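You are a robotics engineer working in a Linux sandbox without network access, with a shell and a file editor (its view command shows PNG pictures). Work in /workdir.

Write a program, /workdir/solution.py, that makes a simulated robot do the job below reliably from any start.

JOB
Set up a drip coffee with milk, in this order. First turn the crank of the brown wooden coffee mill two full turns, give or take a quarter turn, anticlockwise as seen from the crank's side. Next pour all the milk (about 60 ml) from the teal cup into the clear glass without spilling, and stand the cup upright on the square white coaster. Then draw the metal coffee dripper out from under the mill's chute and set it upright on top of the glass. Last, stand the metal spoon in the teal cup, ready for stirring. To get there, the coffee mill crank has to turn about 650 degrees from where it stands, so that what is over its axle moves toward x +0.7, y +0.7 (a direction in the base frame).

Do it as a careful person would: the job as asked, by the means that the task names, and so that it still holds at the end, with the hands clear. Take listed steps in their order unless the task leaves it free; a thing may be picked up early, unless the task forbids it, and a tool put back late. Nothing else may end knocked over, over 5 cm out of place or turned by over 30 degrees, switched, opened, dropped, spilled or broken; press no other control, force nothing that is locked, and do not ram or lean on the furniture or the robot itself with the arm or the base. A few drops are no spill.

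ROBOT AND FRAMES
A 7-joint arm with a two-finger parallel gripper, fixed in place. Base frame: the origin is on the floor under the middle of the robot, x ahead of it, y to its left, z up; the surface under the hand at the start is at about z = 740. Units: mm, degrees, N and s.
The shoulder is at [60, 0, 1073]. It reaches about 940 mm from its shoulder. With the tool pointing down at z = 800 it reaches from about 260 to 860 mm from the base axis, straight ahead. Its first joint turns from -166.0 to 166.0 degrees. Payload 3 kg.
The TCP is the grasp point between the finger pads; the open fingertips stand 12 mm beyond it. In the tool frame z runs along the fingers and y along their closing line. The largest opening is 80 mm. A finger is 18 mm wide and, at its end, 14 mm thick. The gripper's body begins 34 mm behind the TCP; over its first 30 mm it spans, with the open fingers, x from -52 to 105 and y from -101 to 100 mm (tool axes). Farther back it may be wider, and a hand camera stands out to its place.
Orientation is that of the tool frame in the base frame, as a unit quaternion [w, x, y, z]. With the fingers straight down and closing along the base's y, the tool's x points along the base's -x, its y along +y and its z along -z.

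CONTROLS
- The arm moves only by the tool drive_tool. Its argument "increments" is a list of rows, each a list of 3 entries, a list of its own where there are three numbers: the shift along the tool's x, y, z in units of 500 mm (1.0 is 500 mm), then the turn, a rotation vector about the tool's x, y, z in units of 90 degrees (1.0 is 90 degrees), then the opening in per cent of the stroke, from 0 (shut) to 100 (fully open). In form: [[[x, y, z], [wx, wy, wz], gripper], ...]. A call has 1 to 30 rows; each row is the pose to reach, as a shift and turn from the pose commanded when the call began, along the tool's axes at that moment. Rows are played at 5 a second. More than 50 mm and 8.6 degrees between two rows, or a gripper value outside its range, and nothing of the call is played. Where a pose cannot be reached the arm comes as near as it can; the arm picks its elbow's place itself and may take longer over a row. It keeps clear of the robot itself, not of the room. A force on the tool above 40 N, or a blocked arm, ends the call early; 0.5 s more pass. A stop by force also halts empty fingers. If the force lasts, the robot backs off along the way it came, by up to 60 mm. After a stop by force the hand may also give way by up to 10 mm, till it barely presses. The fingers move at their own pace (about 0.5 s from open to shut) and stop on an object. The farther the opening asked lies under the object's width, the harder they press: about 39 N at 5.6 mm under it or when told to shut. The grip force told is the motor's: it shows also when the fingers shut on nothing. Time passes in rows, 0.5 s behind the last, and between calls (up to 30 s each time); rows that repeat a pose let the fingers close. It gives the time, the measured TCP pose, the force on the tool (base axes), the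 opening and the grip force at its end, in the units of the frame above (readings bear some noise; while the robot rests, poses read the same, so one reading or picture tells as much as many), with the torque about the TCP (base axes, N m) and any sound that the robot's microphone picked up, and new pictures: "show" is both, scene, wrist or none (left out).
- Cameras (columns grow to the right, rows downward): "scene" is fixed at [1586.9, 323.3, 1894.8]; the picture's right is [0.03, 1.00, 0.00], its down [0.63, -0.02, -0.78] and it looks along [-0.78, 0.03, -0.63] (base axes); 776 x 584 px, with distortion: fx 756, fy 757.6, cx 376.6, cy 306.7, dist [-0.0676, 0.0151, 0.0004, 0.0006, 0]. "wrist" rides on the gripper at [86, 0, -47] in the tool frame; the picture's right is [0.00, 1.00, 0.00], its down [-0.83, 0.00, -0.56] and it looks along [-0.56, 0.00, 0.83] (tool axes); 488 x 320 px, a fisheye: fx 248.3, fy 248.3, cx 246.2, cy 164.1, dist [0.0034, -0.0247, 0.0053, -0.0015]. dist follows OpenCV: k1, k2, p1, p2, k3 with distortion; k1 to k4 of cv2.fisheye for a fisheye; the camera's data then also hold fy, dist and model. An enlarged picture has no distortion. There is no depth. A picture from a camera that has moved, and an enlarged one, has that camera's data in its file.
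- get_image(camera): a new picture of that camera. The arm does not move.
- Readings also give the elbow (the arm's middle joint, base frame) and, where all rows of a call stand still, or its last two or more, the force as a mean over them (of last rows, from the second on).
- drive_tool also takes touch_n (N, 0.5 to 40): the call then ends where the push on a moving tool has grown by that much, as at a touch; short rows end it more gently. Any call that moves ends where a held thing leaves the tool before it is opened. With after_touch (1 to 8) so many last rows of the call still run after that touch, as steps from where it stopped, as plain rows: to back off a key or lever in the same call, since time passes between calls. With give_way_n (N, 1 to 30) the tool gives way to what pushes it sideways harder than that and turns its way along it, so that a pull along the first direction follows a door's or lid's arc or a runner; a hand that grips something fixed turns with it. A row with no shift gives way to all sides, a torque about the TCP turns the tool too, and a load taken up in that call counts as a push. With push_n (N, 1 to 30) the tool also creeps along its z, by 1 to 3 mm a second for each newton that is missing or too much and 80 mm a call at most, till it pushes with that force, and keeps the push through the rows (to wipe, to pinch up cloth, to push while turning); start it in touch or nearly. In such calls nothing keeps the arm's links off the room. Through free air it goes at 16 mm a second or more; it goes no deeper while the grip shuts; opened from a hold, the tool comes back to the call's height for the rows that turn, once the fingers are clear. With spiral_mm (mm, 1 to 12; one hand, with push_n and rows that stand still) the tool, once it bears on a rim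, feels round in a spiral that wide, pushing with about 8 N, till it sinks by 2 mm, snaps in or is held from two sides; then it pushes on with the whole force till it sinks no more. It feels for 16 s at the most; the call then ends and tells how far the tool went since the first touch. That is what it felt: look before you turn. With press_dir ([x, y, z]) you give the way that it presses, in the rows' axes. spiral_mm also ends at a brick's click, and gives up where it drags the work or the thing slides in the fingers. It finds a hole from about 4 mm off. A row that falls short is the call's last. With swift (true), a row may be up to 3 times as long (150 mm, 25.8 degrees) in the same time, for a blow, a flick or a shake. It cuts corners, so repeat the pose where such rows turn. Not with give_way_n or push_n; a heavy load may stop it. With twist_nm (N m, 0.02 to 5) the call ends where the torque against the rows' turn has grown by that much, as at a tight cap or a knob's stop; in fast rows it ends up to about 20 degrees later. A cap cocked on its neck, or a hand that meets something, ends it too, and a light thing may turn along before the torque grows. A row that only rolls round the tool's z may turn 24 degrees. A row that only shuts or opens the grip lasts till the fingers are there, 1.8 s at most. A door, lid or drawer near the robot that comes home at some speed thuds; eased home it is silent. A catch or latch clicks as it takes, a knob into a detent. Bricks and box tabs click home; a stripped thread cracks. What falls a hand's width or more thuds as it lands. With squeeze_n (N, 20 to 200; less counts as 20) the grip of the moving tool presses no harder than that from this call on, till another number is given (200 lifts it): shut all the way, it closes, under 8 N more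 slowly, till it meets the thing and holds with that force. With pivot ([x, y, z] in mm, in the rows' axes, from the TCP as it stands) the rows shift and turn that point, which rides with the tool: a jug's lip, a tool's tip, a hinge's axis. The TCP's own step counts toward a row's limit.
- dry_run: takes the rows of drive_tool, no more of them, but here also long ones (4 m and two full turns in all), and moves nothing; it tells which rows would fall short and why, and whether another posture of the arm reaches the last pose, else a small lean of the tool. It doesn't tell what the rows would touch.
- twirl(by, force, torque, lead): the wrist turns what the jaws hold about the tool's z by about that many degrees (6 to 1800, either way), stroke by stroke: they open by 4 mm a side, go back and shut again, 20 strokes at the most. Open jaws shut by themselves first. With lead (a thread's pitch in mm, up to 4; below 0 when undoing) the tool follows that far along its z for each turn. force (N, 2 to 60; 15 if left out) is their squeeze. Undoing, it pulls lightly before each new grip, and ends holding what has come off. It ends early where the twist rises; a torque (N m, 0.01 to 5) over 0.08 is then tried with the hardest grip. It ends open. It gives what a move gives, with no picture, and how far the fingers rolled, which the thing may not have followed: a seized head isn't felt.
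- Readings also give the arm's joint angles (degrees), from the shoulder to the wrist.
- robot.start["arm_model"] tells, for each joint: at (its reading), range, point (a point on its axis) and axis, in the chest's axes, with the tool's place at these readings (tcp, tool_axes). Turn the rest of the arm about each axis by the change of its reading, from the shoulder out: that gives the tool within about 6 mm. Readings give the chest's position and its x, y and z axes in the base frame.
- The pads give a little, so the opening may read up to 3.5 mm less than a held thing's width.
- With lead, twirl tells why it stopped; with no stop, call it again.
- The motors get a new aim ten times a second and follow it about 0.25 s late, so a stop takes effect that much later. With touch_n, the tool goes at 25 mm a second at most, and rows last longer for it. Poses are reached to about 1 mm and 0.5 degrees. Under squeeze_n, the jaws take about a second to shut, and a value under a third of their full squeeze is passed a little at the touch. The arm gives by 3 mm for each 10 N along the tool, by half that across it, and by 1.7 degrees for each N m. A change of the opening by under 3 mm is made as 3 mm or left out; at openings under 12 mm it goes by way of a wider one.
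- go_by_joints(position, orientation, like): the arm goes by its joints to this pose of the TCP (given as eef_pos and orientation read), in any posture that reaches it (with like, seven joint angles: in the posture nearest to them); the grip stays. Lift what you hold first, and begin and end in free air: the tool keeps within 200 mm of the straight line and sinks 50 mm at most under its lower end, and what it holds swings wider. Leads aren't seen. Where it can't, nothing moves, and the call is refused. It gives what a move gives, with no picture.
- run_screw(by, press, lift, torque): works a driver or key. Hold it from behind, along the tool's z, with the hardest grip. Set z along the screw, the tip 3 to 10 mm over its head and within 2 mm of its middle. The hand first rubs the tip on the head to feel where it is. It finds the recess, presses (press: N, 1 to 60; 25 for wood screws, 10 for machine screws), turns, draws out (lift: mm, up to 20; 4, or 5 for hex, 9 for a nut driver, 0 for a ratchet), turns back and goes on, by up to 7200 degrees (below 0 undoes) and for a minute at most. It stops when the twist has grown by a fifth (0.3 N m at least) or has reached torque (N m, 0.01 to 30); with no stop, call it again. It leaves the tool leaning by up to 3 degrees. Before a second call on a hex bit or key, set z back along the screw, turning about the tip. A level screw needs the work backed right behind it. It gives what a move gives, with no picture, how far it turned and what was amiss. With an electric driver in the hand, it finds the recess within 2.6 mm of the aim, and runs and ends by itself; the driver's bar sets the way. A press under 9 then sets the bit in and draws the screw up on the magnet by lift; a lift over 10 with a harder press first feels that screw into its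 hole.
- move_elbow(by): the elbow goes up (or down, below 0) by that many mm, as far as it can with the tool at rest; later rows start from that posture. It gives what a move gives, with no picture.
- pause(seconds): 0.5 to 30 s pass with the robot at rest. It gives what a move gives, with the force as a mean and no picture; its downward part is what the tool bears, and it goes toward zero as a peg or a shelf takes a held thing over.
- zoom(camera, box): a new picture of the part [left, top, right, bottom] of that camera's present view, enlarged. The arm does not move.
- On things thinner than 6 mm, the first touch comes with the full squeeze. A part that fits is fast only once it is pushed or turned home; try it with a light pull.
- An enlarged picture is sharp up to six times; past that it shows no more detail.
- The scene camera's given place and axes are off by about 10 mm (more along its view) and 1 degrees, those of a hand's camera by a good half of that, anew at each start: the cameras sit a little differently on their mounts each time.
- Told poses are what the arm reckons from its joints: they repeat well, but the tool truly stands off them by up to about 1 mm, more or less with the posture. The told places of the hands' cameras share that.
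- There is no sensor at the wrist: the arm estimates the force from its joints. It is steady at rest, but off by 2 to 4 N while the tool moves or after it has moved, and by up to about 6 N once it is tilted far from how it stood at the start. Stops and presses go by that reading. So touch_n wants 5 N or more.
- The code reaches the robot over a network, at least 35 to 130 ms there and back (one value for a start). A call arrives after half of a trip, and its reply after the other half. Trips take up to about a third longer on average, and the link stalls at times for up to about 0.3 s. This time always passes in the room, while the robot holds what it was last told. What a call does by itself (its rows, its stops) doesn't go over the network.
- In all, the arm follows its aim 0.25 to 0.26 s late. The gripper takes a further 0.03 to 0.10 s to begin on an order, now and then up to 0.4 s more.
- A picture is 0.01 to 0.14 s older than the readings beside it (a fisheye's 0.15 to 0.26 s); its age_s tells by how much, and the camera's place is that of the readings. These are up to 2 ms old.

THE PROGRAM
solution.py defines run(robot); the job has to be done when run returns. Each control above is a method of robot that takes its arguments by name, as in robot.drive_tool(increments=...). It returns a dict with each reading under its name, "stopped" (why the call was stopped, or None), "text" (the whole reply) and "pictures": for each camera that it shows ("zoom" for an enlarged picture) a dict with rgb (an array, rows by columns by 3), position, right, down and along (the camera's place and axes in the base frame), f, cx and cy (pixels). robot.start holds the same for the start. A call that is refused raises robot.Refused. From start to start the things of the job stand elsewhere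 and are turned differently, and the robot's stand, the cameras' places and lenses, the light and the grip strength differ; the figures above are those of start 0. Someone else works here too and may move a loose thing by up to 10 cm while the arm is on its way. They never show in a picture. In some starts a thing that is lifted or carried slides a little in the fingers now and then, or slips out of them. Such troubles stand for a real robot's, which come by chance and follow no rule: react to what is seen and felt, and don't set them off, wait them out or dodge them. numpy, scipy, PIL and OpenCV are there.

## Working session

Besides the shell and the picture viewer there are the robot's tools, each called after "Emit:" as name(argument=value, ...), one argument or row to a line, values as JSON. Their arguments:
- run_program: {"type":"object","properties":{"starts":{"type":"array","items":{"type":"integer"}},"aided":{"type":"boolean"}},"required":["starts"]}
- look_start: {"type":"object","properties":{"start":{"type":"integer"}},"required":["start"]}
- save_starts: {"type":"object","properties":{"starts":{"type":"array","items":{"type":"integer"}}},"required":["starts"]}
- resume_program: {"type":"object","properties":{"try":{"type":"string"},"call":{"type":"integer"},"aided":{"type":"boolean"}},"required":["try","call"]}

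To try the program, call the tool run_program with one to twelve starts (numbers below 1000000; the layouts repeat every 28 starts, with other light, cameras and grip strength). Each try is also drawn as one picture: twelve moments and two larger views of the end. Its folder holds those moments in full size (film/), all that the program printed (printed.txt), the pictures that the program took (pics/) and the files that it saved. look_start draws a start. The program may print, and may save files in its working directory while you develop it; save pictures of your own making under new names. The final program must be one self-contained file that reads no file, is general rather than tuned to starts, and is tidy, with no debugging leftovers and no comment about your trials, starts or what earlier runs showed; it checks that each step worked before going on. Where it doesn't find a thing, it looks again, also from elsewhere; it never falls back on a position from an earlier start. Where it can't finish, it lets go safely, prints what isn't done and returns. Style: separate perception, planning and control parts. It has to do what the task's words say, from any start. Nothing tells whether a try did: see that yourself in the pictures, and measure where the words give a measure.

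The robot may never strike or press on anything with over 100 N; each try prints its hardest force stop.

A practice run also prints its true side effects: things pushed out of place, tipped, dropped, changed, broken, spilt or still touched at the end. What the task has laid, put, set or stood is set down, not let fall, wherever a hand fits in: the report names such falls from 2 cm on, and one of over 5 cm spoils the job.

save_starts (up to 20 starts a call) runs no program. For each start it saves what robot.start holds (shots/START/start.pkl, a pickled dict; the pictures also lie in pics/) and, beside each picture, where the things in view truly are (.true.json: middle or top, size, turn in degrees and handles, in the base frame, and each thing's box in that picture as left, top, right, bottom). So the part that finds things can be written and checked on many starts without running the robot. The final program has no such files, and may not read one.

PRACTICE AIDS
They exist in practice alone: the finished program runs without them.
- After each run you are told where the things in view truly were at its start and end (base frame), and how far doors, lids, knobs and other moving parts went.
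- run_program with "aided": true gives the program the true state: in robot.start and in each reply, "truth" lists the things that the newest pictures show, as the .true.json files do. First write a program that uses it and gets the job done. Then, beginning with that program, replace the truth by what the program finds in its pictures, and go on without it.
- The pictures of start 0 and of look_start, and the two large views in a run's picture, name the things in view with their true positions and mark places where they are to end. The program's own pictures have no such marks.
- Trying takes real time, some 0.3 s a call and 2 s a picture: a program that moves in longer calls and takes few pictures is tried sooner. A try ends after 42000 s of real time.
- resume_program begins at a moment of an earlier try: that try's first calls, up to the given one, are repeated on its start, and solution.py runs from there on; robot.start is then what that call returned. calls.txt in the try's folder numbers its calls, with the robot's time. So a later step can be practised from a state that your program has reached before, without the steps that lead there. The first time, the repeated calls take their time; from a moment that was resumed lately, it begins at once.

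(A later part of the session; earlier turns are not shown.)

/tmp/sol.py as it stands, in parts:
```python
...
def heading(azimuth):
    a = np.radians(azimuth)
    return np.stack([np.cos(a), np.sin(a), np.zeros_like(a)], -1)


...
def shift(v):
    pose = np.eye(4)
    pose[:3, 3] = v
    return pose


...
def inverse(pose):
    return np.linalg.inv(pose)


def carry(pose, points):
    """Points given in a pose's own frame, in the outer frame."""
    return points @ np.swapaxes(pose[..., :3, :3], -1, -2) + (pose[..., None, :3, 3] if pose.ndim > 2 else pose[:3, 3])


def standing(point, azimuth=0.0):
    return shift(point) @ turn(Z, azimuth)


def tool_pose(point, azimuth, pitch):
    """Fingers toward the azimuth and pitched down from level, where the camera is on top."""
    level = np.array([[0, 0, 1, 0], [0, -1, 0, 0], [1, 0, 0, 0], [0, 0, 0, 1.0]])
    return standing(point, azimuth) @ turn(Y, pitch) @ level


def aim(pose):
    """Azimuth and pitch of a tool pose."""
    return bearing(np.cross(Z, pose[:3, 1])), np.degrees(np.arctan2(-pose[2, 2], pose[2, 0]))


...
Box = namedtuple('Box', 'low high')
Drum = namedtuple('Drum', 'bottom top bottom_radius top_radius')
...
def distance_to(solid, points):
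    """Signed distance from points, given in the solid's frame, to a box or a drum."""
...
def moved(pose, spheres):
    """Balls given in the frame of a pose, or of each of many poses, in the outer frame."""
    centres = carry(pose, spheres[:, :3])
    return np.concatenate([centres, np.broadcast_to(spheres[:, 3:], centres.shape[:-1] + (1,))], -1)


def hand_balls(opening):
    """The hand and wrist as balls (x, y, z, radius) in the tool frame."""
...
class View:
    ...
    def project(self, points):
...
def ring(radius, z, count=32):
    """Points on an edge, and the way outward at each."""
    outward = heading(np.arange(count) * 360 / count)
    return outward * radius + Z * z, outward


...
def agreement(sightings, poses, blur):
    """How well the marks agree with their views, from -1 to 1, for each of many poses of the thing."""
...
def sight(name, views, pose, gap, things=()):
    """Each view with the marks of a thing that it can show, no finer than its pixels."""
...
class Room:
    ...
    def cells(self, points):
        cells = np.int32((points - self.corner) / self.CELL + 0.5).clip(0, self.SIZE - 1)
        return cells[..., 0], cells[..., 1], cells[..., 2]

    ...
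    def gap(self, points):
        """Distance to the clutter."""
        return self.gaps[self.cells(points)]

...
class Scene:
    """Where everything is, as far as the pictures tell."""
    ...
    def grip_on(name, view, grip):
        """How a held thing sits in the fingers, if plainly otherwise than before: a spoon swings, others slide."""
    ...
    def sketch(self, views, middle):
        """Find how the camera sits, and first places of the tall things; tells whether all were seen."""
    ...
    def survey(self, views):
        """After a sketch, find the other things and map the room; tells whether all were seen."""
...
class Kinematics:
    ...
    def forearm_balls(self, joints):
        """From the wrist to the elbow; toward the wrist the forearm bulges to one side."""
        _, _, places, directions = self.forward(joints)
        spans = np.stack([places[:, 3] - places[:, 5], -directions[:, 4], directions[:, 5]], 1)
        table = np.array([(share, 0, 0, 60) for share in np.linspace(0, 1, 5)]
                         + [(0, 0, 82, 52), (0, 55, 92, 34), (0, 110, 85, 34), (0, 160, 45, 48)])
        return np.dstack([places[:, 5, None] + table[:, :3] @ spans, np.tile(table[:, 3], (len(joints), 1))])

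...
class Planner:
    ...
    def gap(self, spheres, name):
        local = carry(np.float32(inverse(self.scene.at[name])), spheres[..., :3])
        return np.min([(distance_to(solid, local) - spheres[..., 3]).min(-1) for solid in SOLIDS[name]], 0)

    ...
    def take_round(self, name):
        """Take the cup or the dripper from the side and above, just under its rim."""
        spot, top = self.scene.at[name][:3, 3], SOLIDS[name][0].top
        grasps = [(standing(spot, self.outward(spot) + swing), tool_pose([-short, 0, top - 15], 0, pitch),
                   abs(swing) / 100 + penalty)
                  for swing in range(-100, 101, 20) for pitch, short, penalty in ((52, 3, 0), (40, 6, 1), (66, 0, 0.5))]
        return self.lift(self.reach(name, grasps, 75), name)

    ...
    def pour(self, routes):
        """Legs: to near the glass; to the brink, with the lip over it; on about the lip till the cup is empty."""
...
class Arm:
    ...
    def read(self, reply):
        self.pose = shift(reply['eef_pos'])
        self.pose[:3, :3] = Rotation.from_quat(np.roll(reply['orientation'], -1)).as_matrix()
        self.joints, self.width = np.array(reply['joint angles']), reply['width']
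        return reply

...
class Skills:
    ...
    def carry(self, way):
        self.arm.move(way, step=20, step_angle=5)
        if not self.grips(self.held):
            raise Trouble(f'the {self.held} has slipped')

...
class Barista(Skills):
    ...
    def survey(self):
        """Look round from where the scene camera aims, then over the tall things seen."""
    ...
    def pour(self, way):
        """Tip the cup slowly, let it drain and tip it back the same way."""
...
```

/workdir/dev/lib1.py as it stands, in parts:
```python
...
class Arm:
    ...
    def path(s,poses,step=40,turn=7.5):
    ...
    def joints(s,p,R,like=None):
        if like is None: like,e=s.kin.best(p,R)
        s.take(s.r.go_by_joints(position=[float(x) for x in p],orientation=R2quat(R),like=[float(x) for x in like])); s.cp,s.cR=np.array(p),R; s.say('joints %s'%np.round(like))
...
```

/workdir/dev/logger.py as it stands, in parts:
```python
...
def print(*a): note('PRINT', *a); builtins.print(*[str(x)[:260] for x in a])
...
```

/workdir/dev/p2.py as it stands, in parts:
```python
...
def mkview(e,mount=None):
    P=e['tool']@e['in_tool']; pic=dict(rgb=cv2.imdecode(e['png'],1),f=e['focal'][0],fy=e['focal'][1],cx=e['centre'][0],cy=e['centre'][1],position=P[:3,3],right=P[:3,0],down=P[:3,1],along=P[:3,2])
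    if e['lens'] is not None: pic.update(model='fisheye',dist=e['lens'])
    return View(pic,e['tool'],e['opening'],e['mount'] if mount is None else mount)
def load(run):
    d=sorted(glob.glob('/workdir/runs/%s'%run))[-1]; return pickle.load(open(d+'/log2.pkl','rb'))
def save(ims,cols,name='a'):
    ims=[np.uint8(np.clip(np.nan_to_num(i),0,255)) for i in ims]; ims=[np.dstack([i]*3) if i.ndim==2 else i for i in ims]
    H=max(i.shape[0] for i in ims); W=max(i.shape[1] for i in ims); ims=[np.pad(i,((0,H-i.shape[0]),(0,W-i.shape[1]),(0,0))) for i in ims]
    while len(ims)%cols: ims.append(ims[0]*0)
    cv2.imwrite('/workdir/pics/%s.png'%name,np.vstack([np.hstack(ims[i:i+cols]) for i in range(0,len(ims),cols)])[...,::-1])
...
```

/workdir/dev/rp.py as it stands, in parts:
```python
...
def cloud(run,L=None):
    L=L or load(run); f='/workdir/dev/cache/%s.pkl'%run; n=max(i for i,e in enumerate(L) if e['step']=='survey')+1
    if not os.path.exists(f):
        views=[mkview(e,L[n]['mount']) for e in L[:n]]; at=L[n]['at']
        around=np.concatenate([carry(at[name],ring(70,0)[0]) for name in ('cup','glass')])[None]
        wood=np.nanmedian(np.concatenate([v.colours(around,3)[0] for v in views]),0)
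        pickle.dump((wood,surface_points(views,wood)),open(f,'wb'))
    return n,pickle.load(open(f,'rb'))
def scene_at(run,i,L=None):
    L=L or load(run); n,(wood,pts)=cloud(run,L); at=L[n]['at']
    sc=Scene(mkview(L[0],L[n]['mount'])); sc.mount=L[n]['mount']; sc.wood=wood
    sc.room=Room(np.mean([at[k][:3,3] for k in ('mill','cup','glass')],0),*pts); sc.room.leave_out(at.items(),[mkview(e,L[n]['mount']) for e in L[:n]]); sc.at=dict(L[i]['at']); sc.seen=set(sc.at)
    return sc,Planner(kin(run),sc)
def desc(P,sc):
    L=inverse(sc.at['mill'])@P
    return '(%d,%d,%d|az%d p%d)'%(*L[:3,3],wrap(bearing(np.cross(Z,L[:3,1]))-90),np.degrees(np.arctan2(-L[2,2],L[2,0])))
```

View /workdir/pics/a.png

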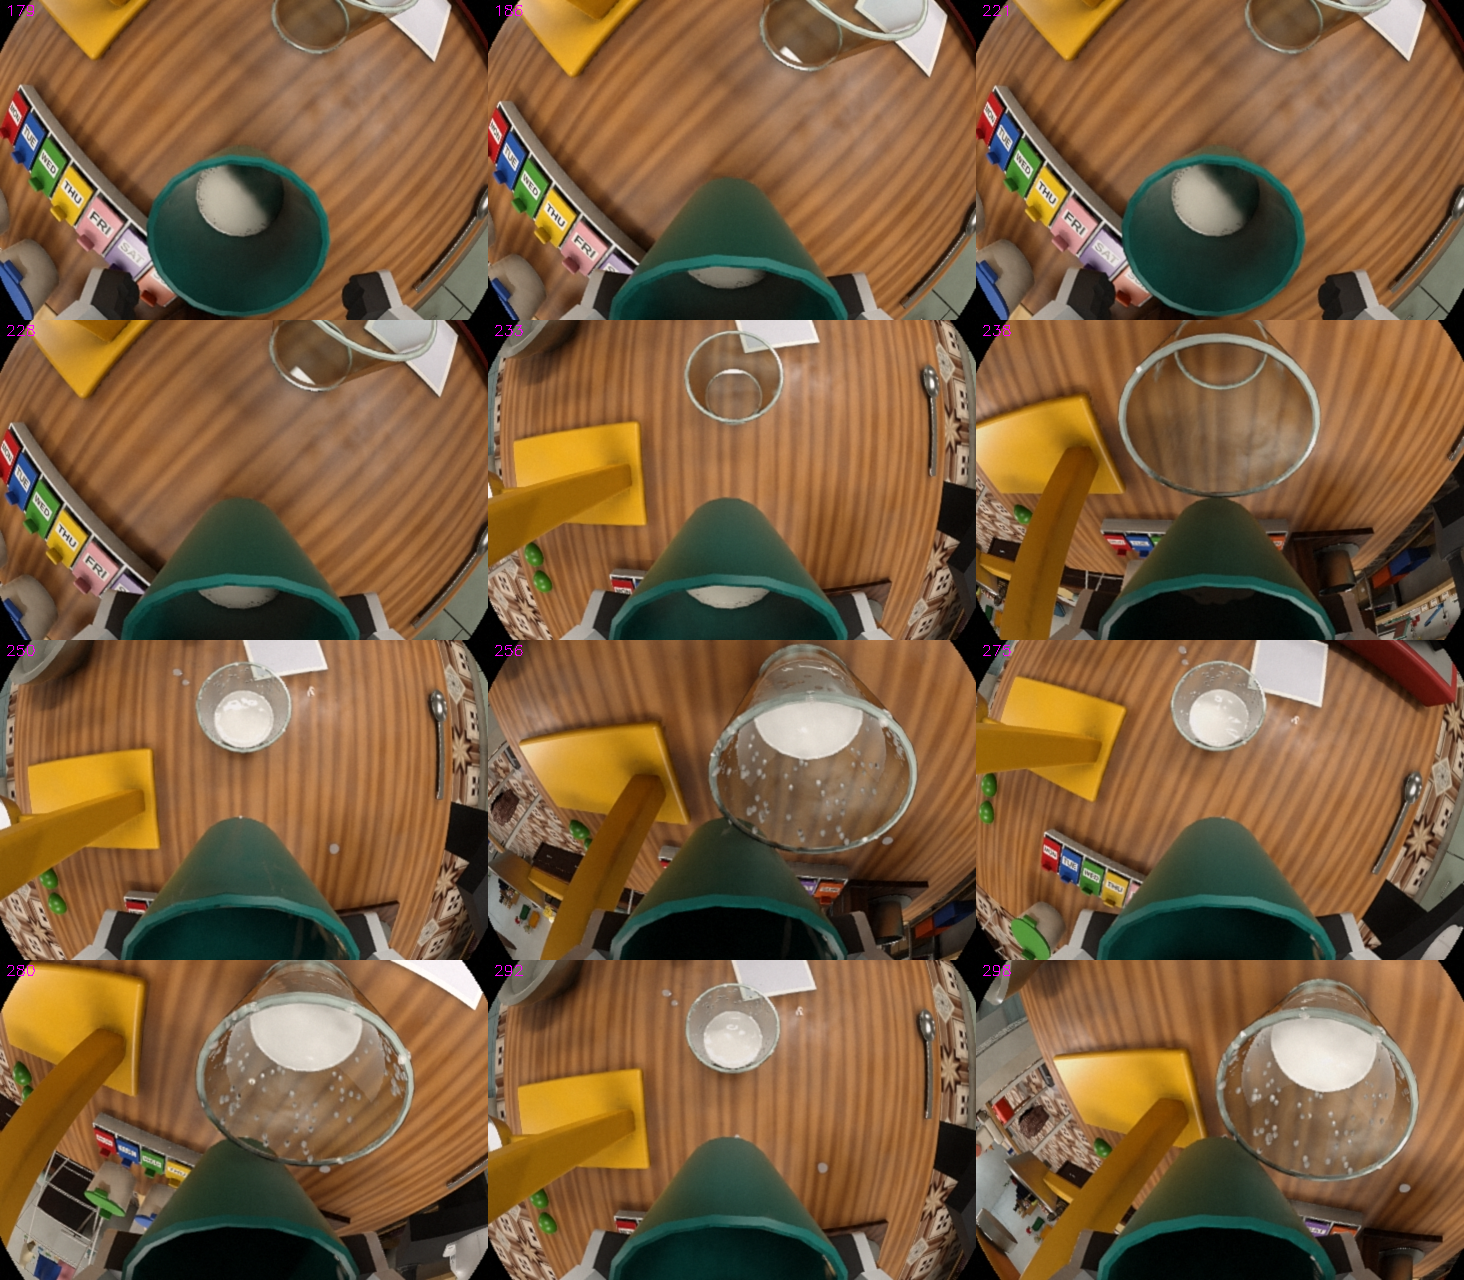

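View /workdir/runs/026_start132/film/10_438s.png

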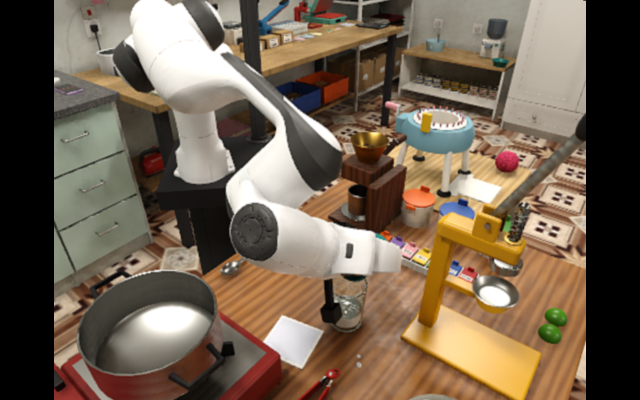

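```bash
cd /workdir; cat > dev/t59.py <<'E'
exec(open('dev/rp.py').read())
for run in ('024_start60','024_start52','023_start48'):
    L=load(run); print(L[3]['in_tool'][:3].round(3).ravel(), L[20]['in_tool'][:3].round(3).ravel())
T=L[-1]['truth']
for k in T:
    if 'pot' in k or 'stove' in k or 'press' in k: print(k,{a:b for a,b in T[k].items() if a in('centre','size','yaw','foot_top_z','handles')})
E
python dev/t59.py; cat dev/t41.py; cat dev/t27.py; cat runs/026_start132/pics/000_wrist.json
```

```text
[  0.    -0.82  -0.56  86.5    1.    -0.     0.     0.09  -0.    -0.56   0.82 -47.77] [  0.    -0.83  -0.56  85.41   1.     0.     0.    -0.09   0.    -0.56   0.83 -48.22]
[ -0.    -0.83  -0.56  85.87   1.    -0.     0.    -0.54  -0.    -0.56   0.83 -47.86] [  0.    -0.83  -0.56  85.44   1.     0.     0.    -0.17  -0.    -0.56   0.83 -47.89]
[  0.    -0.83  -0.56  85.77   1.     0.     0.    -0.17  -0.    -0.56   0.83 -47.95] [ -0.    -0.83  -0.56  85.75   1.    -0.     0.    -0.36  -0.    -0.56   0.83 -48.29]
sugar pot lid {'centre': [380.0, 567.0, 807.0], 'handles': [[359.0, 588.0, 819.0]]}
salt pot lid {'centre': [451.0, 638.0, 807.0], 'handles': [[430.0, 659.0, 819.0]]}
sugar pot {'centre': [382.0, 566.0, 771.0], 'size': [80.0, 76.0, 62.0], 'yaw': -135.0, 'foot_top_z': [740.0, 802.0]}
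lime press lever {'centre': [797.0, 557.0, 1127.0], 'handles': [[817.0, 577.0, 1186.0]]}
noodle pot {'centre': [792.0, 28.0, 880.0], 'size': [266.0, 190.0, 80.0], 'yaw': 45.0, 'foot_top_z': [840.0, 920.0]}
lime press ram {'centre': [785.0, 544.0, 974.0]}
lime press {'centre': [778.0, 537.0, 883.0], 'size': [120.0, 220.0, 287.0], 'yaw': 135.0, 'foot_top_z': [740.0, 1027.0]}
flour pot lid {'centre': [522.0, 709.0, 807.0], 'handles': [[501.0, 730.0, 819.0]]}
salt pot {'centre': [453.0, 636.0, 771.0], 'size': [80.0, 76.0, 62.0], 'yaw': -135.0, 'foot_top_z': [740.0, 802.0]}
camping stove {'centre': [824.0, -4.0, 790.0], 'size': [330.0, 260.0, 100.0], 'yaw': -45.0, 'foot_top_z': [740.0, 840.0]}
camping stove can cover {'centre': [904.0, -92.0, 820.0], 'handles': [[824.0, -131.0, 830.0]]}
exec(open('/workdir/dev/rp.py').read())
EMPTY=float(os.environ.get('E',0.5)); HUE=float(os.environ.get('H',0.3)); ims=[]
for run in sys.argv[1:]:
    L=load(run); n=cloud(run,L)[0]; t=time.time(); sc,pl=scene_at(run,n,L); T={}
    for e in L[:20]: T.update(e['truth'])
    p=T['lime press']; m=true_pose(T,'mill'); G=standing([*p['centre'][:2],TABLE],p['yaw'])
    if np.linalg.norm(carry(G,100*Y)[:2])>np.linalg.norm(carry(G,-100*Y)[:2]): G=G@turn(Z,180)
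    h=(sc.room.gaps==0).sum(2)*6
    print(run,np.array([h[sc.room.cells(carry(G,disc(y*Y,14,4)))[:2]].max() for y in range(130,-111,-20)]),'%.0fs'%(time.time()-t),flush=True)
    u,v=np.meshgrid(np.arange(-400,800,2.5),np.arange(560,-240,-2.5)); H=h[sc.room.cells(carry(m,np.dstack([u,v,u*0])))[:2]]
    im=cv2.applyColorMap(np.uint8(np.clip(H/400*255,0,255)),cv2.COLORMAP_TURBO)[...,::-1].copy(); cv2.putText(im,run,(5,15),0,0.5,(255,255,255),1); ims.append(im)
save(ims,3)
exec(open('/workdir/dev/rp.py').read())
import resource
def show(tag,f):
    t=time.time(); rs=f()
    if not rs: print(' ',tag,'FAIL',end=''); return None
    r=rs[0]; print(' ',tag,'%.1f(%.0fs)'%(r.cost,time.time()-t),end='',flush=True); return r
for run in sys.argv[1:]:
    L=load(run); n=cloud(run,L)[0]; sc,pl=scene_at(run,n,L); print(run,end='')
    show('knob',lambda: pl.take_knob(70)); sc.at['crank']=crank_pose(sc.at['mill'],33)
    r=show('pour',lambda: pl.pour(pl.take_round('cup')))
    if r:
        print(desc(r.pose,sc),end='')
        q=r.joints[None]
        for P in resample(np.array([r.legs[-1][::-1]+[r.legs[-2][-1]]]),20,6)[0]: q,_=pl.kinematics.follow(P[None],q)
        show('coast',lambda: pl.set_on([Route(0,r.grip,r.legs[-2][-1],q[0],[],None,None)],'cup','coaster'))
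    sc.at['cup']=sc.at['coaster']@shift(4*Z)
    r=show('draw',lambda: pl.draw_out(pl.take_sheltered_dripper()))
    if r: print(desc(r.legs[-1][0]@inverse(r.grip),sc).split('|')[0]+')',end='')
    sc.at['dripper']=sc.at['glass']@shift(95*Z)
    r=show('spoon',lambda: pl.stand_spoon(pl.take_spoon_by_end()))
    if not r or r.cost>12:
        r=show('park',lambda: pl.park_spoon(pl.take_spoon_anyhow()))
        if r: P=r.legs[-1][0]@inverse(r.grip); print(desc(P,sc).split('|')[0]+')','foot',sc.room.footing(carry(P,np.outer([-70,0,70],X))).round(),end='')
    print()
{"position": [300.4, 384.0, 1157.3], "right": [0.0001, 1.0, 0.0001], "down": [0.8264, -0.0001, 0.5632], "along": [0.5632, -0.0, -0.8264], "f": 248.3, "cx": 246.2, "cy": 164.1, "fy": 248.3, "dist": [0.0034, -0.0247, 0.0053, -0.0015], "model": "fisheye", "age_s": 0.17}
```

Emit:
save_starts(
  starts=[132,137,129],
)

```text
shots/132: start.pkl, pics/000_scene.true.json, pics/000_wrist.true.json
shots/137: start.pkl, pics/000_scene.true.json, pics/000_wrist.true.json
shots/129: start.pkl, pics/000_scene.true.json, pics/000_wrist.true.json
```

```bash
cd /workdir; cat >> dev/rp.py <<'E'
_load=load
NOMINAL=np.eye(4); NOMINAL[:3,:3]=Rotation.from_matrix(np.array([[0,1,0],[-.8264,0,-.5632],[-.5632,0,.8264]]).T).as_matrix(); NOMINAL[:3,3]=[85.7,0,-48]
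def raw(run):
    """An unaided run's pictures as log entries, by picture number."""
    import json; out={}
    for f in sorted(glob.glob('/workdir/runs/%s/pics/*.png'%run)):
        k=int(os.path.basename(f)[:3])
        if k==0: continue
        j=json.load(open(f[:-3]+'json')); P=shift(j['position']); P[:3,:3]=Rotation.from_matrix(np.c_[j['right'],j['down'],j['along']]).as_matrix()
        fish=j.get('model')=='fisheye'; rgb=cv2.imread(f)[...,::-1].copy(); tool=P@inverse(NOMINAL)
        out[k]=dict(png=cv2.imencode('.png',rgb)[1],lens=np.float32(j['dist']) if fish else None,focal=np.float32([j['f'],j.get('fy',j['f'])]),centre=np.float32([j['cx'],j['cy']]),in_tool=NOMINAL,tool=tool,opening=80,mount=np.eye(4),k=k,truth={},fresh=[],held=None,step='')
    return out
def load(run):
    if os.path.exists('/workdir/runs/%s/log2.pkl'%run): return _load(run)
    f='/workdir/dev/cache/%s_L.pkl'%run
    if not os.path.exists(f):
        L=list(raw(run).values()); n=min(i for i,e in enumerate(L) if e['lens'] is None)
        views=[mkview(e) for e in L[:n]]; sc=Scene(views[0]); sc.sketch(views,np.array([60,0,790.]))
        global surface_points
        sp=surface_points; got=[]
        def spy(v,w): got.append((w,sp(v,w))); return got[0][1]
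        surface_points=spy; sc.survey(views); surface_points=sp
        pickle.dump(got[0],open('/workdir/dev/cache/%s.pkl'%run,'wb'))
        for i,e in enumerate(L): e.update(mount=sc.mount,at=dict(sc.at),step='survey' if i<n else 'later')
        pickle.dump(L,open(f,'wb'))
    return pickle.load(open(f,'rb'))
E
cat > dev/t60.py <<'E'
# height maps in the mill's frame, with the pot's and the press's true outlines
exec(open('/workdir/dev/rp.py').read())
POT=np.array([601.,22.]); ims=[]
for run in sys.argv[1:]:
    L=load(run); n=cloud(run,L)[0]; sc,pl=scene_at(run,n,L); m=sc.at['mill']
    h=(sc.room.gaps==0).sum(2)*6
    u,v=np.meshgrid(np.arange(-400,800,2.5),np.arange(560,-240,-2.5)); H=h[sc.room.cells(carry(m,np.dstack([u,v,u*0])))[:2]]
    im=cv2.applyColorMap(np.uint8(np.clip(H/400*255,0,255)),cv2.COLORMAP_TURBO)[...,::-1].copy(); cv2.putText(im,run,(5,15),0,0.5,(255,255,255),1)
    px=lambda p:(int((p[0]+400)/2.5),int((560-p[1])/2.5))
    cv2.circle(im,px(POT),38,(255,255,255),1); cv2.rectangle(im,px(POT+[-35,-133]),px(POT+[35,133]),(255,255,255),1); ims.append(im)
    rim=carry(m,np.c_[POT+heading(np.arange(90,271,22.5))[:,:2]*95,np.full(9,180)]); print(run,'gap at true rim',sc.room.gap(rim).round(),flush=True)
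save(ims,3)
E
timeout 570 python dev/t60.py 026_start132 023_start48 024_start52 024_start47 024_start16 024_start12 024_start18 024_start60 023_start4
```

```text
026_start132 gap at true rim [ 0.  0. 24. 35.  6.  0.  8. 12. 29.]
023_start48 gap at true rim [ 0.  0. 24. 17.  0.  0.  8.  6. 18.]
024_start52 gap at true rim [ 0.  0. 25. 13.  0. 19.  6.  6. 29.]
024_start47 gap at true rim [ 0.  0. 12. 15.  6.  6.  8.  8. 24.]
024_start16 gap at true rim [0. 0. 0. 0. 0. 0. 0. 6. 6.]
024_start12 gap at true rim [ 0.  0.  6. 10.  0.  6.  8.  0.  6.]
024_start18 gap at true rim [ 0.  0. 18. 22. 17.  0.  6.  6. 31.]
024_start60 gap at true rim [ 0.  0.  6. 12.  6.  8. 15.  6. 10.]
023_start4 gap at true rim [ 0.  0. 12.  0.  0.  0. 19. 38. 57.]
```

View /workdir/pics/a.png

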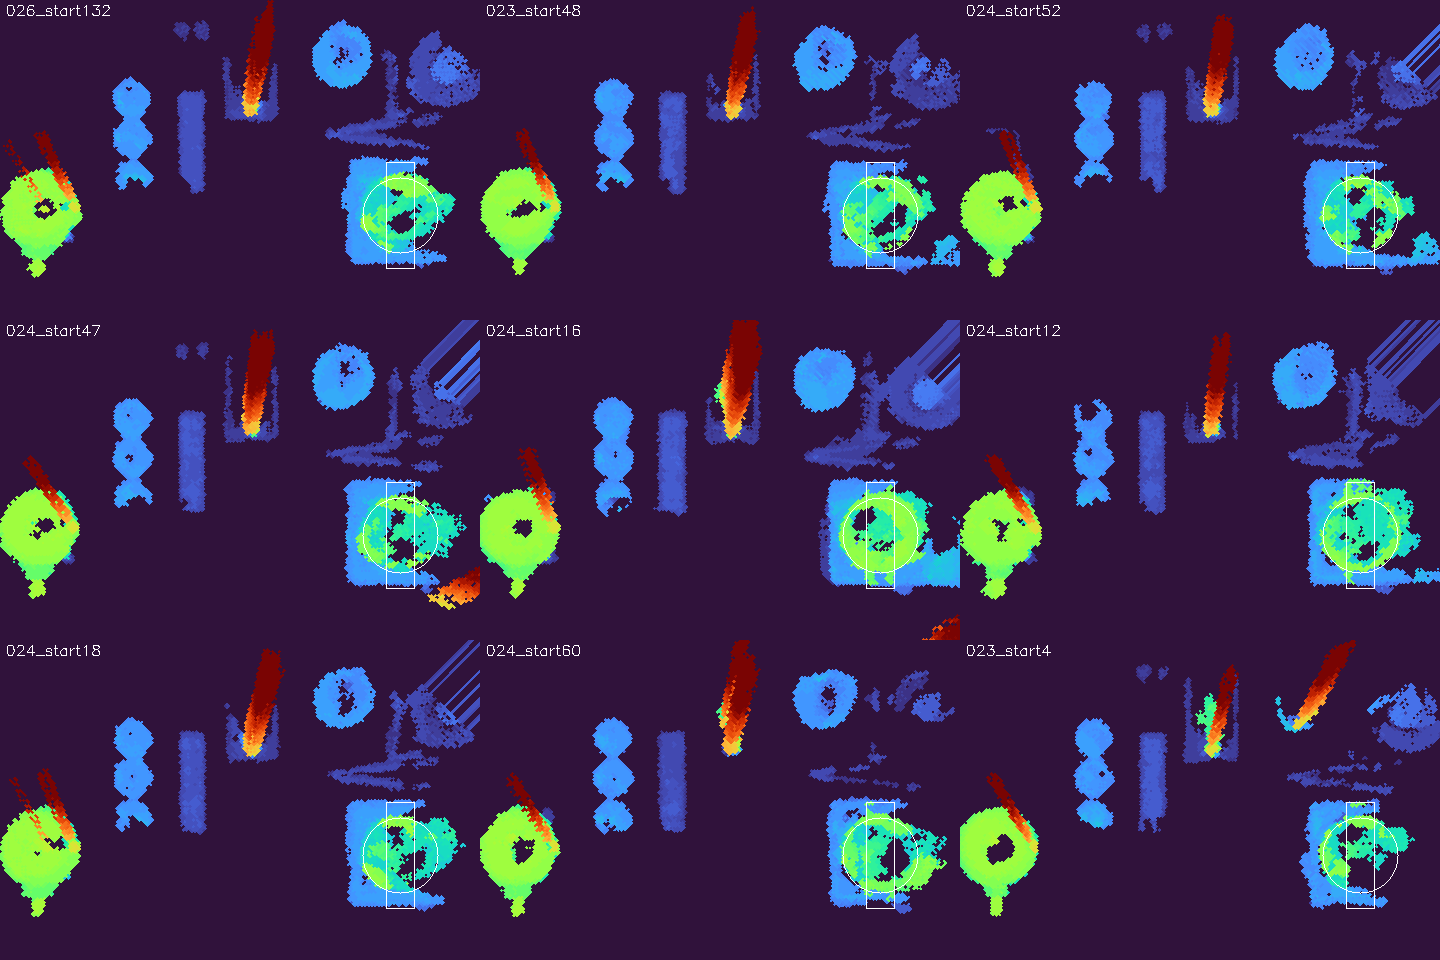

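```bash
cd /workdir; cat > dev/t61.py <<'E'
exec(open('/workdir/dev/rp.py').read())
run='026_start132'; L=load(run); n=cloud(run,L)[0]; sc,pl=scene_at(run,n,L); K={e['k']:e for e in L}
_s=search
def search(*a):
    global SR; SR=_s(*a); return SR
g0=tool_pose([0,0,85],0,66); g=g0; ims=[]
for k in (186,228,231,236,248,254,273,278,290,296,306,312):
    e=K[k]; e['opening']=67.5; v=mkview(e)
    if k==228: g=g0
    g=Scene.grip_on('cup',v,g); fit=inverse(SR[0])@v.tool
    print(k,'aim',np.round(aim(v.tool)),'fit',(g0-fit)[:3,3].round(1),'%.2f'%SR[1],'nominal %.2f'%agreement(sight('cup',[v],v.tool@inverse(g0),2),(v.tool@inverse(g0))[None],1)[0],'kept',(g0-g)[:3,3].round(1))
    if k in (186,228,231):
        im=cv2.resize(v.rgb,None,fx=1.5,fy=1.5)
        for G,c in ((g0,(255,0,0)),(fit,(255,255,0))):
            for q in v.project(carry(v.tool@inverse(G),ring(35,100,48)[0])): cv2.circle(im,tuple(np.int32(q*1.5)),2,c,-1)
        ims.append(im[200:])
save(ims,2)
def potgap(sph):
    c=carry(inverse(standing([792,28,840],45)),sph[...,:3])
    return (np.minimum(distance_to(Drum(0,80,95,95),c),distance_to(Box((-133,-35,55),(133,35,75)),c))-sph[...,3]).min()
rs=pl.pour(pl.take_round('cup'))
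for r in rs[:10]:
    sph=np.vstack([moved(r.pose,hand_balls(68)),pl.kinematics.forearm_balls(r.joints[None])[0]])
    print('%.1f'%r.cost,'grip',np.round(aim(r.grip)),desc(r.pose,sc),'map gap %.0f'%(sc.room.gap(sph[:,:3])-sph[:,3]).min(),'true pot gap %.0f'%potgap(sph))
print({k:carry(inverse(sc.at['mill']),v[:3,3]).round() for k,v in sc.at.items()})
E
python dev/t61.py
```

```text
186 aim [-2. 66.] fit [-3.3 -0.4 -6.5] 0.49 nominal 0.38 kept [0. 0. 0.]
228 aim [-2. 66.] fit [-3.  -0.5 -6.3] 0.51 nominal 0.39 kept [0. 0. 0.]
231 aim [-47.  66.] fit [-0.  -0.8 -9.3] 0.46 nominal 0.35 kept [-0.  -0.8 -9.3]
236 aim [-47. 106.] fit [-5.  -0.5 -7. ] 0.65 nominal 0.45 kept [-5.  -0.5 -7. ]
248 aim [-47.  66.] fit [-5.3 -0.4 -7. ] 0.57 nominal 0.43 kept [-5.  -0.5 -7. ]
254 aim [-51. 104.] fit [-5.  -1.3 -5.8] 0.62 nominal 0.48 kept [-5.  -0.5 -7. ]
273 aim [-23.  66.] fit [-4.  -1.5 -5.5] 0.53 nominal 0.42 kept [-5.  -0.5 -7. ]
278 aim [-26. 104.] fit [-5.3 -0.4 -7. ] 0.61 nominal 0.42 kept [-5.  -0.5 -7. ]
290 aim [-47.  66.] fit [-4.  -0.5 -7. ] 0.55 nominal 0.43 kept [-5.  -0.5 -7. ]
296 aim [-54. 100.] fit [-5.5 -0.1 -8. ] 0.73 nominal 0.51 kept [-5.  -0.5 -7. ]
306 aim [-7. 66.] fit [-4.  -1.5 -5.5] 0.57 nominal 0.46 kept [-5.  -0.5 -7. ]
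312 aim [-7. 66.] fit [-5.5 -0.1 -8. ] 0.64 nominal 0.45 kept [-5.  -0.5 -7. ]
15.8 grip [ 0. 66.] (295,167,144|az-91 p171) map gap -2 true pot gap -25
16.0 grip [ 0. 66.] (295,165,144|az-89 p171) map gap -8 true pot gap -27
17.6 grip [ 0. 66.] (294,158,144|az-91 p171) map gap -8 true pot gap -25
18.2 grip [ 0. 66.] (298,179,144|az-114 p171) map gap -9 true pot gap -55
19.4 grip [ 0. 66.] (294,174,144|az-89 p171) map gap -1 true pot gap -26
19.5 grip [ 0. 40.] (318,160,150|az58 p145) map gap -10 true pot gap 197
20.0 grip [ 0. 66.] (296,156,144|az-89 p171) map gap -14 true pot gap -27
20.4 grip [ 0. 40.] (314,152,150|az58 p145) map gap -9 true pot gap 197
20.5 grip [ 0. 66.] (297,178,144|az-113 p174) map gap -14 true pot gap -56
20.8 grip [ 0. 66.] (297,154,144|az-88 p174) map gap -14 true pot gap -35
{'mill': array([-0.,  0.,  0.]), 'cup': array([177., 113.,   0.]), 'glass': array([309., 167.,   0.]), 'crank': array([ -0.,  -5., 142.]), 'dripper': array([ -0., -15.,  12.]), 'coaster': array([413., 120.,   0.]), 'spoon': array([ 300., -110.,    0.])}
```

View /workdir/pics/a.png

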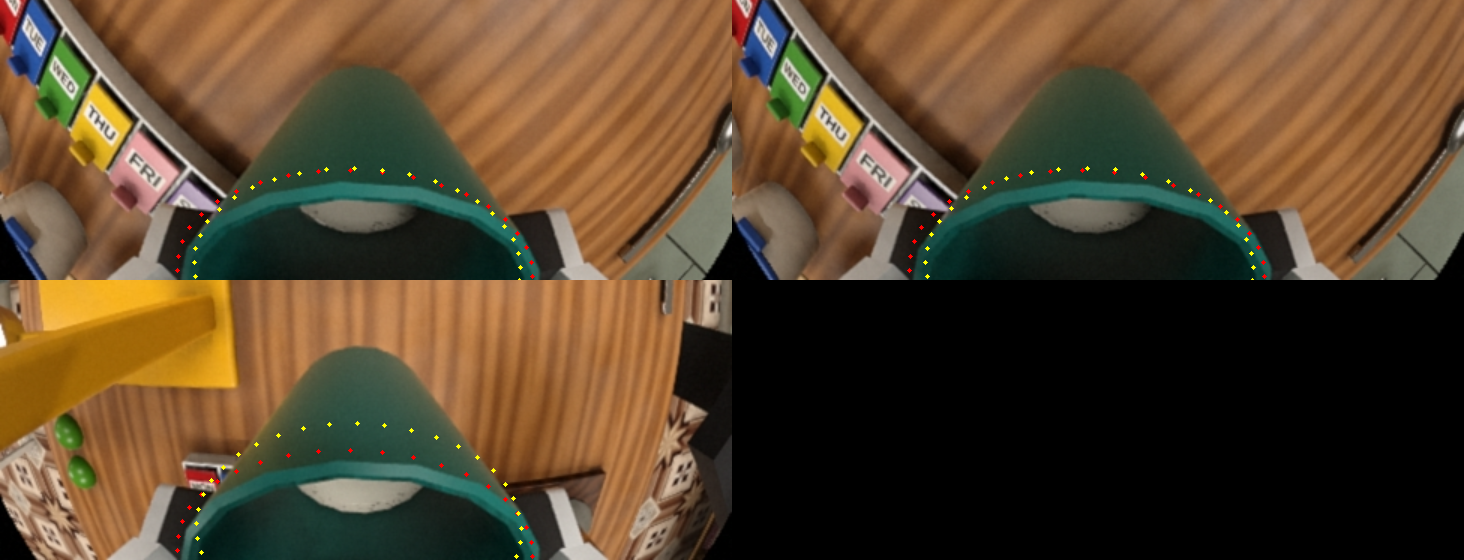

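```bash
cd /workdir; ls; wc -l src/*; ls dev; ls -d runs/* 2>/dev/null | tail -30
```

```text
dev
pics
runs
shots
solution.py
src
start0
tab.py
  214 src/a_head.py
  102 src/b1_view.py
  152 src/b2_find.py
  129 src/b3_room.py
  186 src/b4_scene.py
  507 src/c_plan.py
  455 src/d_control.py
 1745 total
C.npy
aided.py
cache
cam0.py
crank_search.py
cs2.py
cs3.py
cs4.py
ed.py
exp_tail.py
explore1.py
explore2.py
explore3.py
geo1.py
geo2.py
geo3.py
geo4.py
geo5.py
k1.py
lib0.py
lib1.py
lint.py
logger.py
mk.sh
mk_aided.sh
mon.sh
mont.py
mont2.py
nulltest.py
p2.py
p3.py
plantest.py
pt.py
rm.py
rp.py
t1.py
t10.py
t11.py
t12.py
t13.py
t14.py
t15.py
t16.py
t17.py
t18.py
t19.py
t2.py
t20.py
t21.py
t22.py
t23.py
t24.py
t25.py
t26.py
t27.py
t28.py
t29.py
t3.py
t30.py
t31.py
t32.py
t33.py
t34.py
t35.py
t36.py
t37.py
t38.py
t39.py
t4.py
t40.py
t41.py
t42.py
t43.py
t44.py
t45.py
t5.py
t50.py
t51.py
t52.py
t53.py
t54.py
t55.py
t56.py
t57.py
t58.py
t59.py
t6.py
t60.py
t61.py
t7.py
t8.py
t9.py
t_crank.py
tab2.py
tab3.py
truthscene.py
runs/023_start24
runs/023_start26
runs/023_start27
runs/023_start4
runs/023_start48
runs/023_start50
runs/024_start12
runs/024_start15
runs/024_start16
runs/024_start18
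runs/024_start47
runs/024_start52
runs/024_start60
runs/024_start78
runs/025_start114
runs/025_start115
runs/025_start118
runs/025_start120
runs/025_start121
runs/025_start123
runs/025_start125
runs/025_start126
runs/026_start117
runs/026_start122
runs/026_start129
runs/026_start132
runs/026_start133
runs/026_start135
runs/026_start137
runs/026_start138
```

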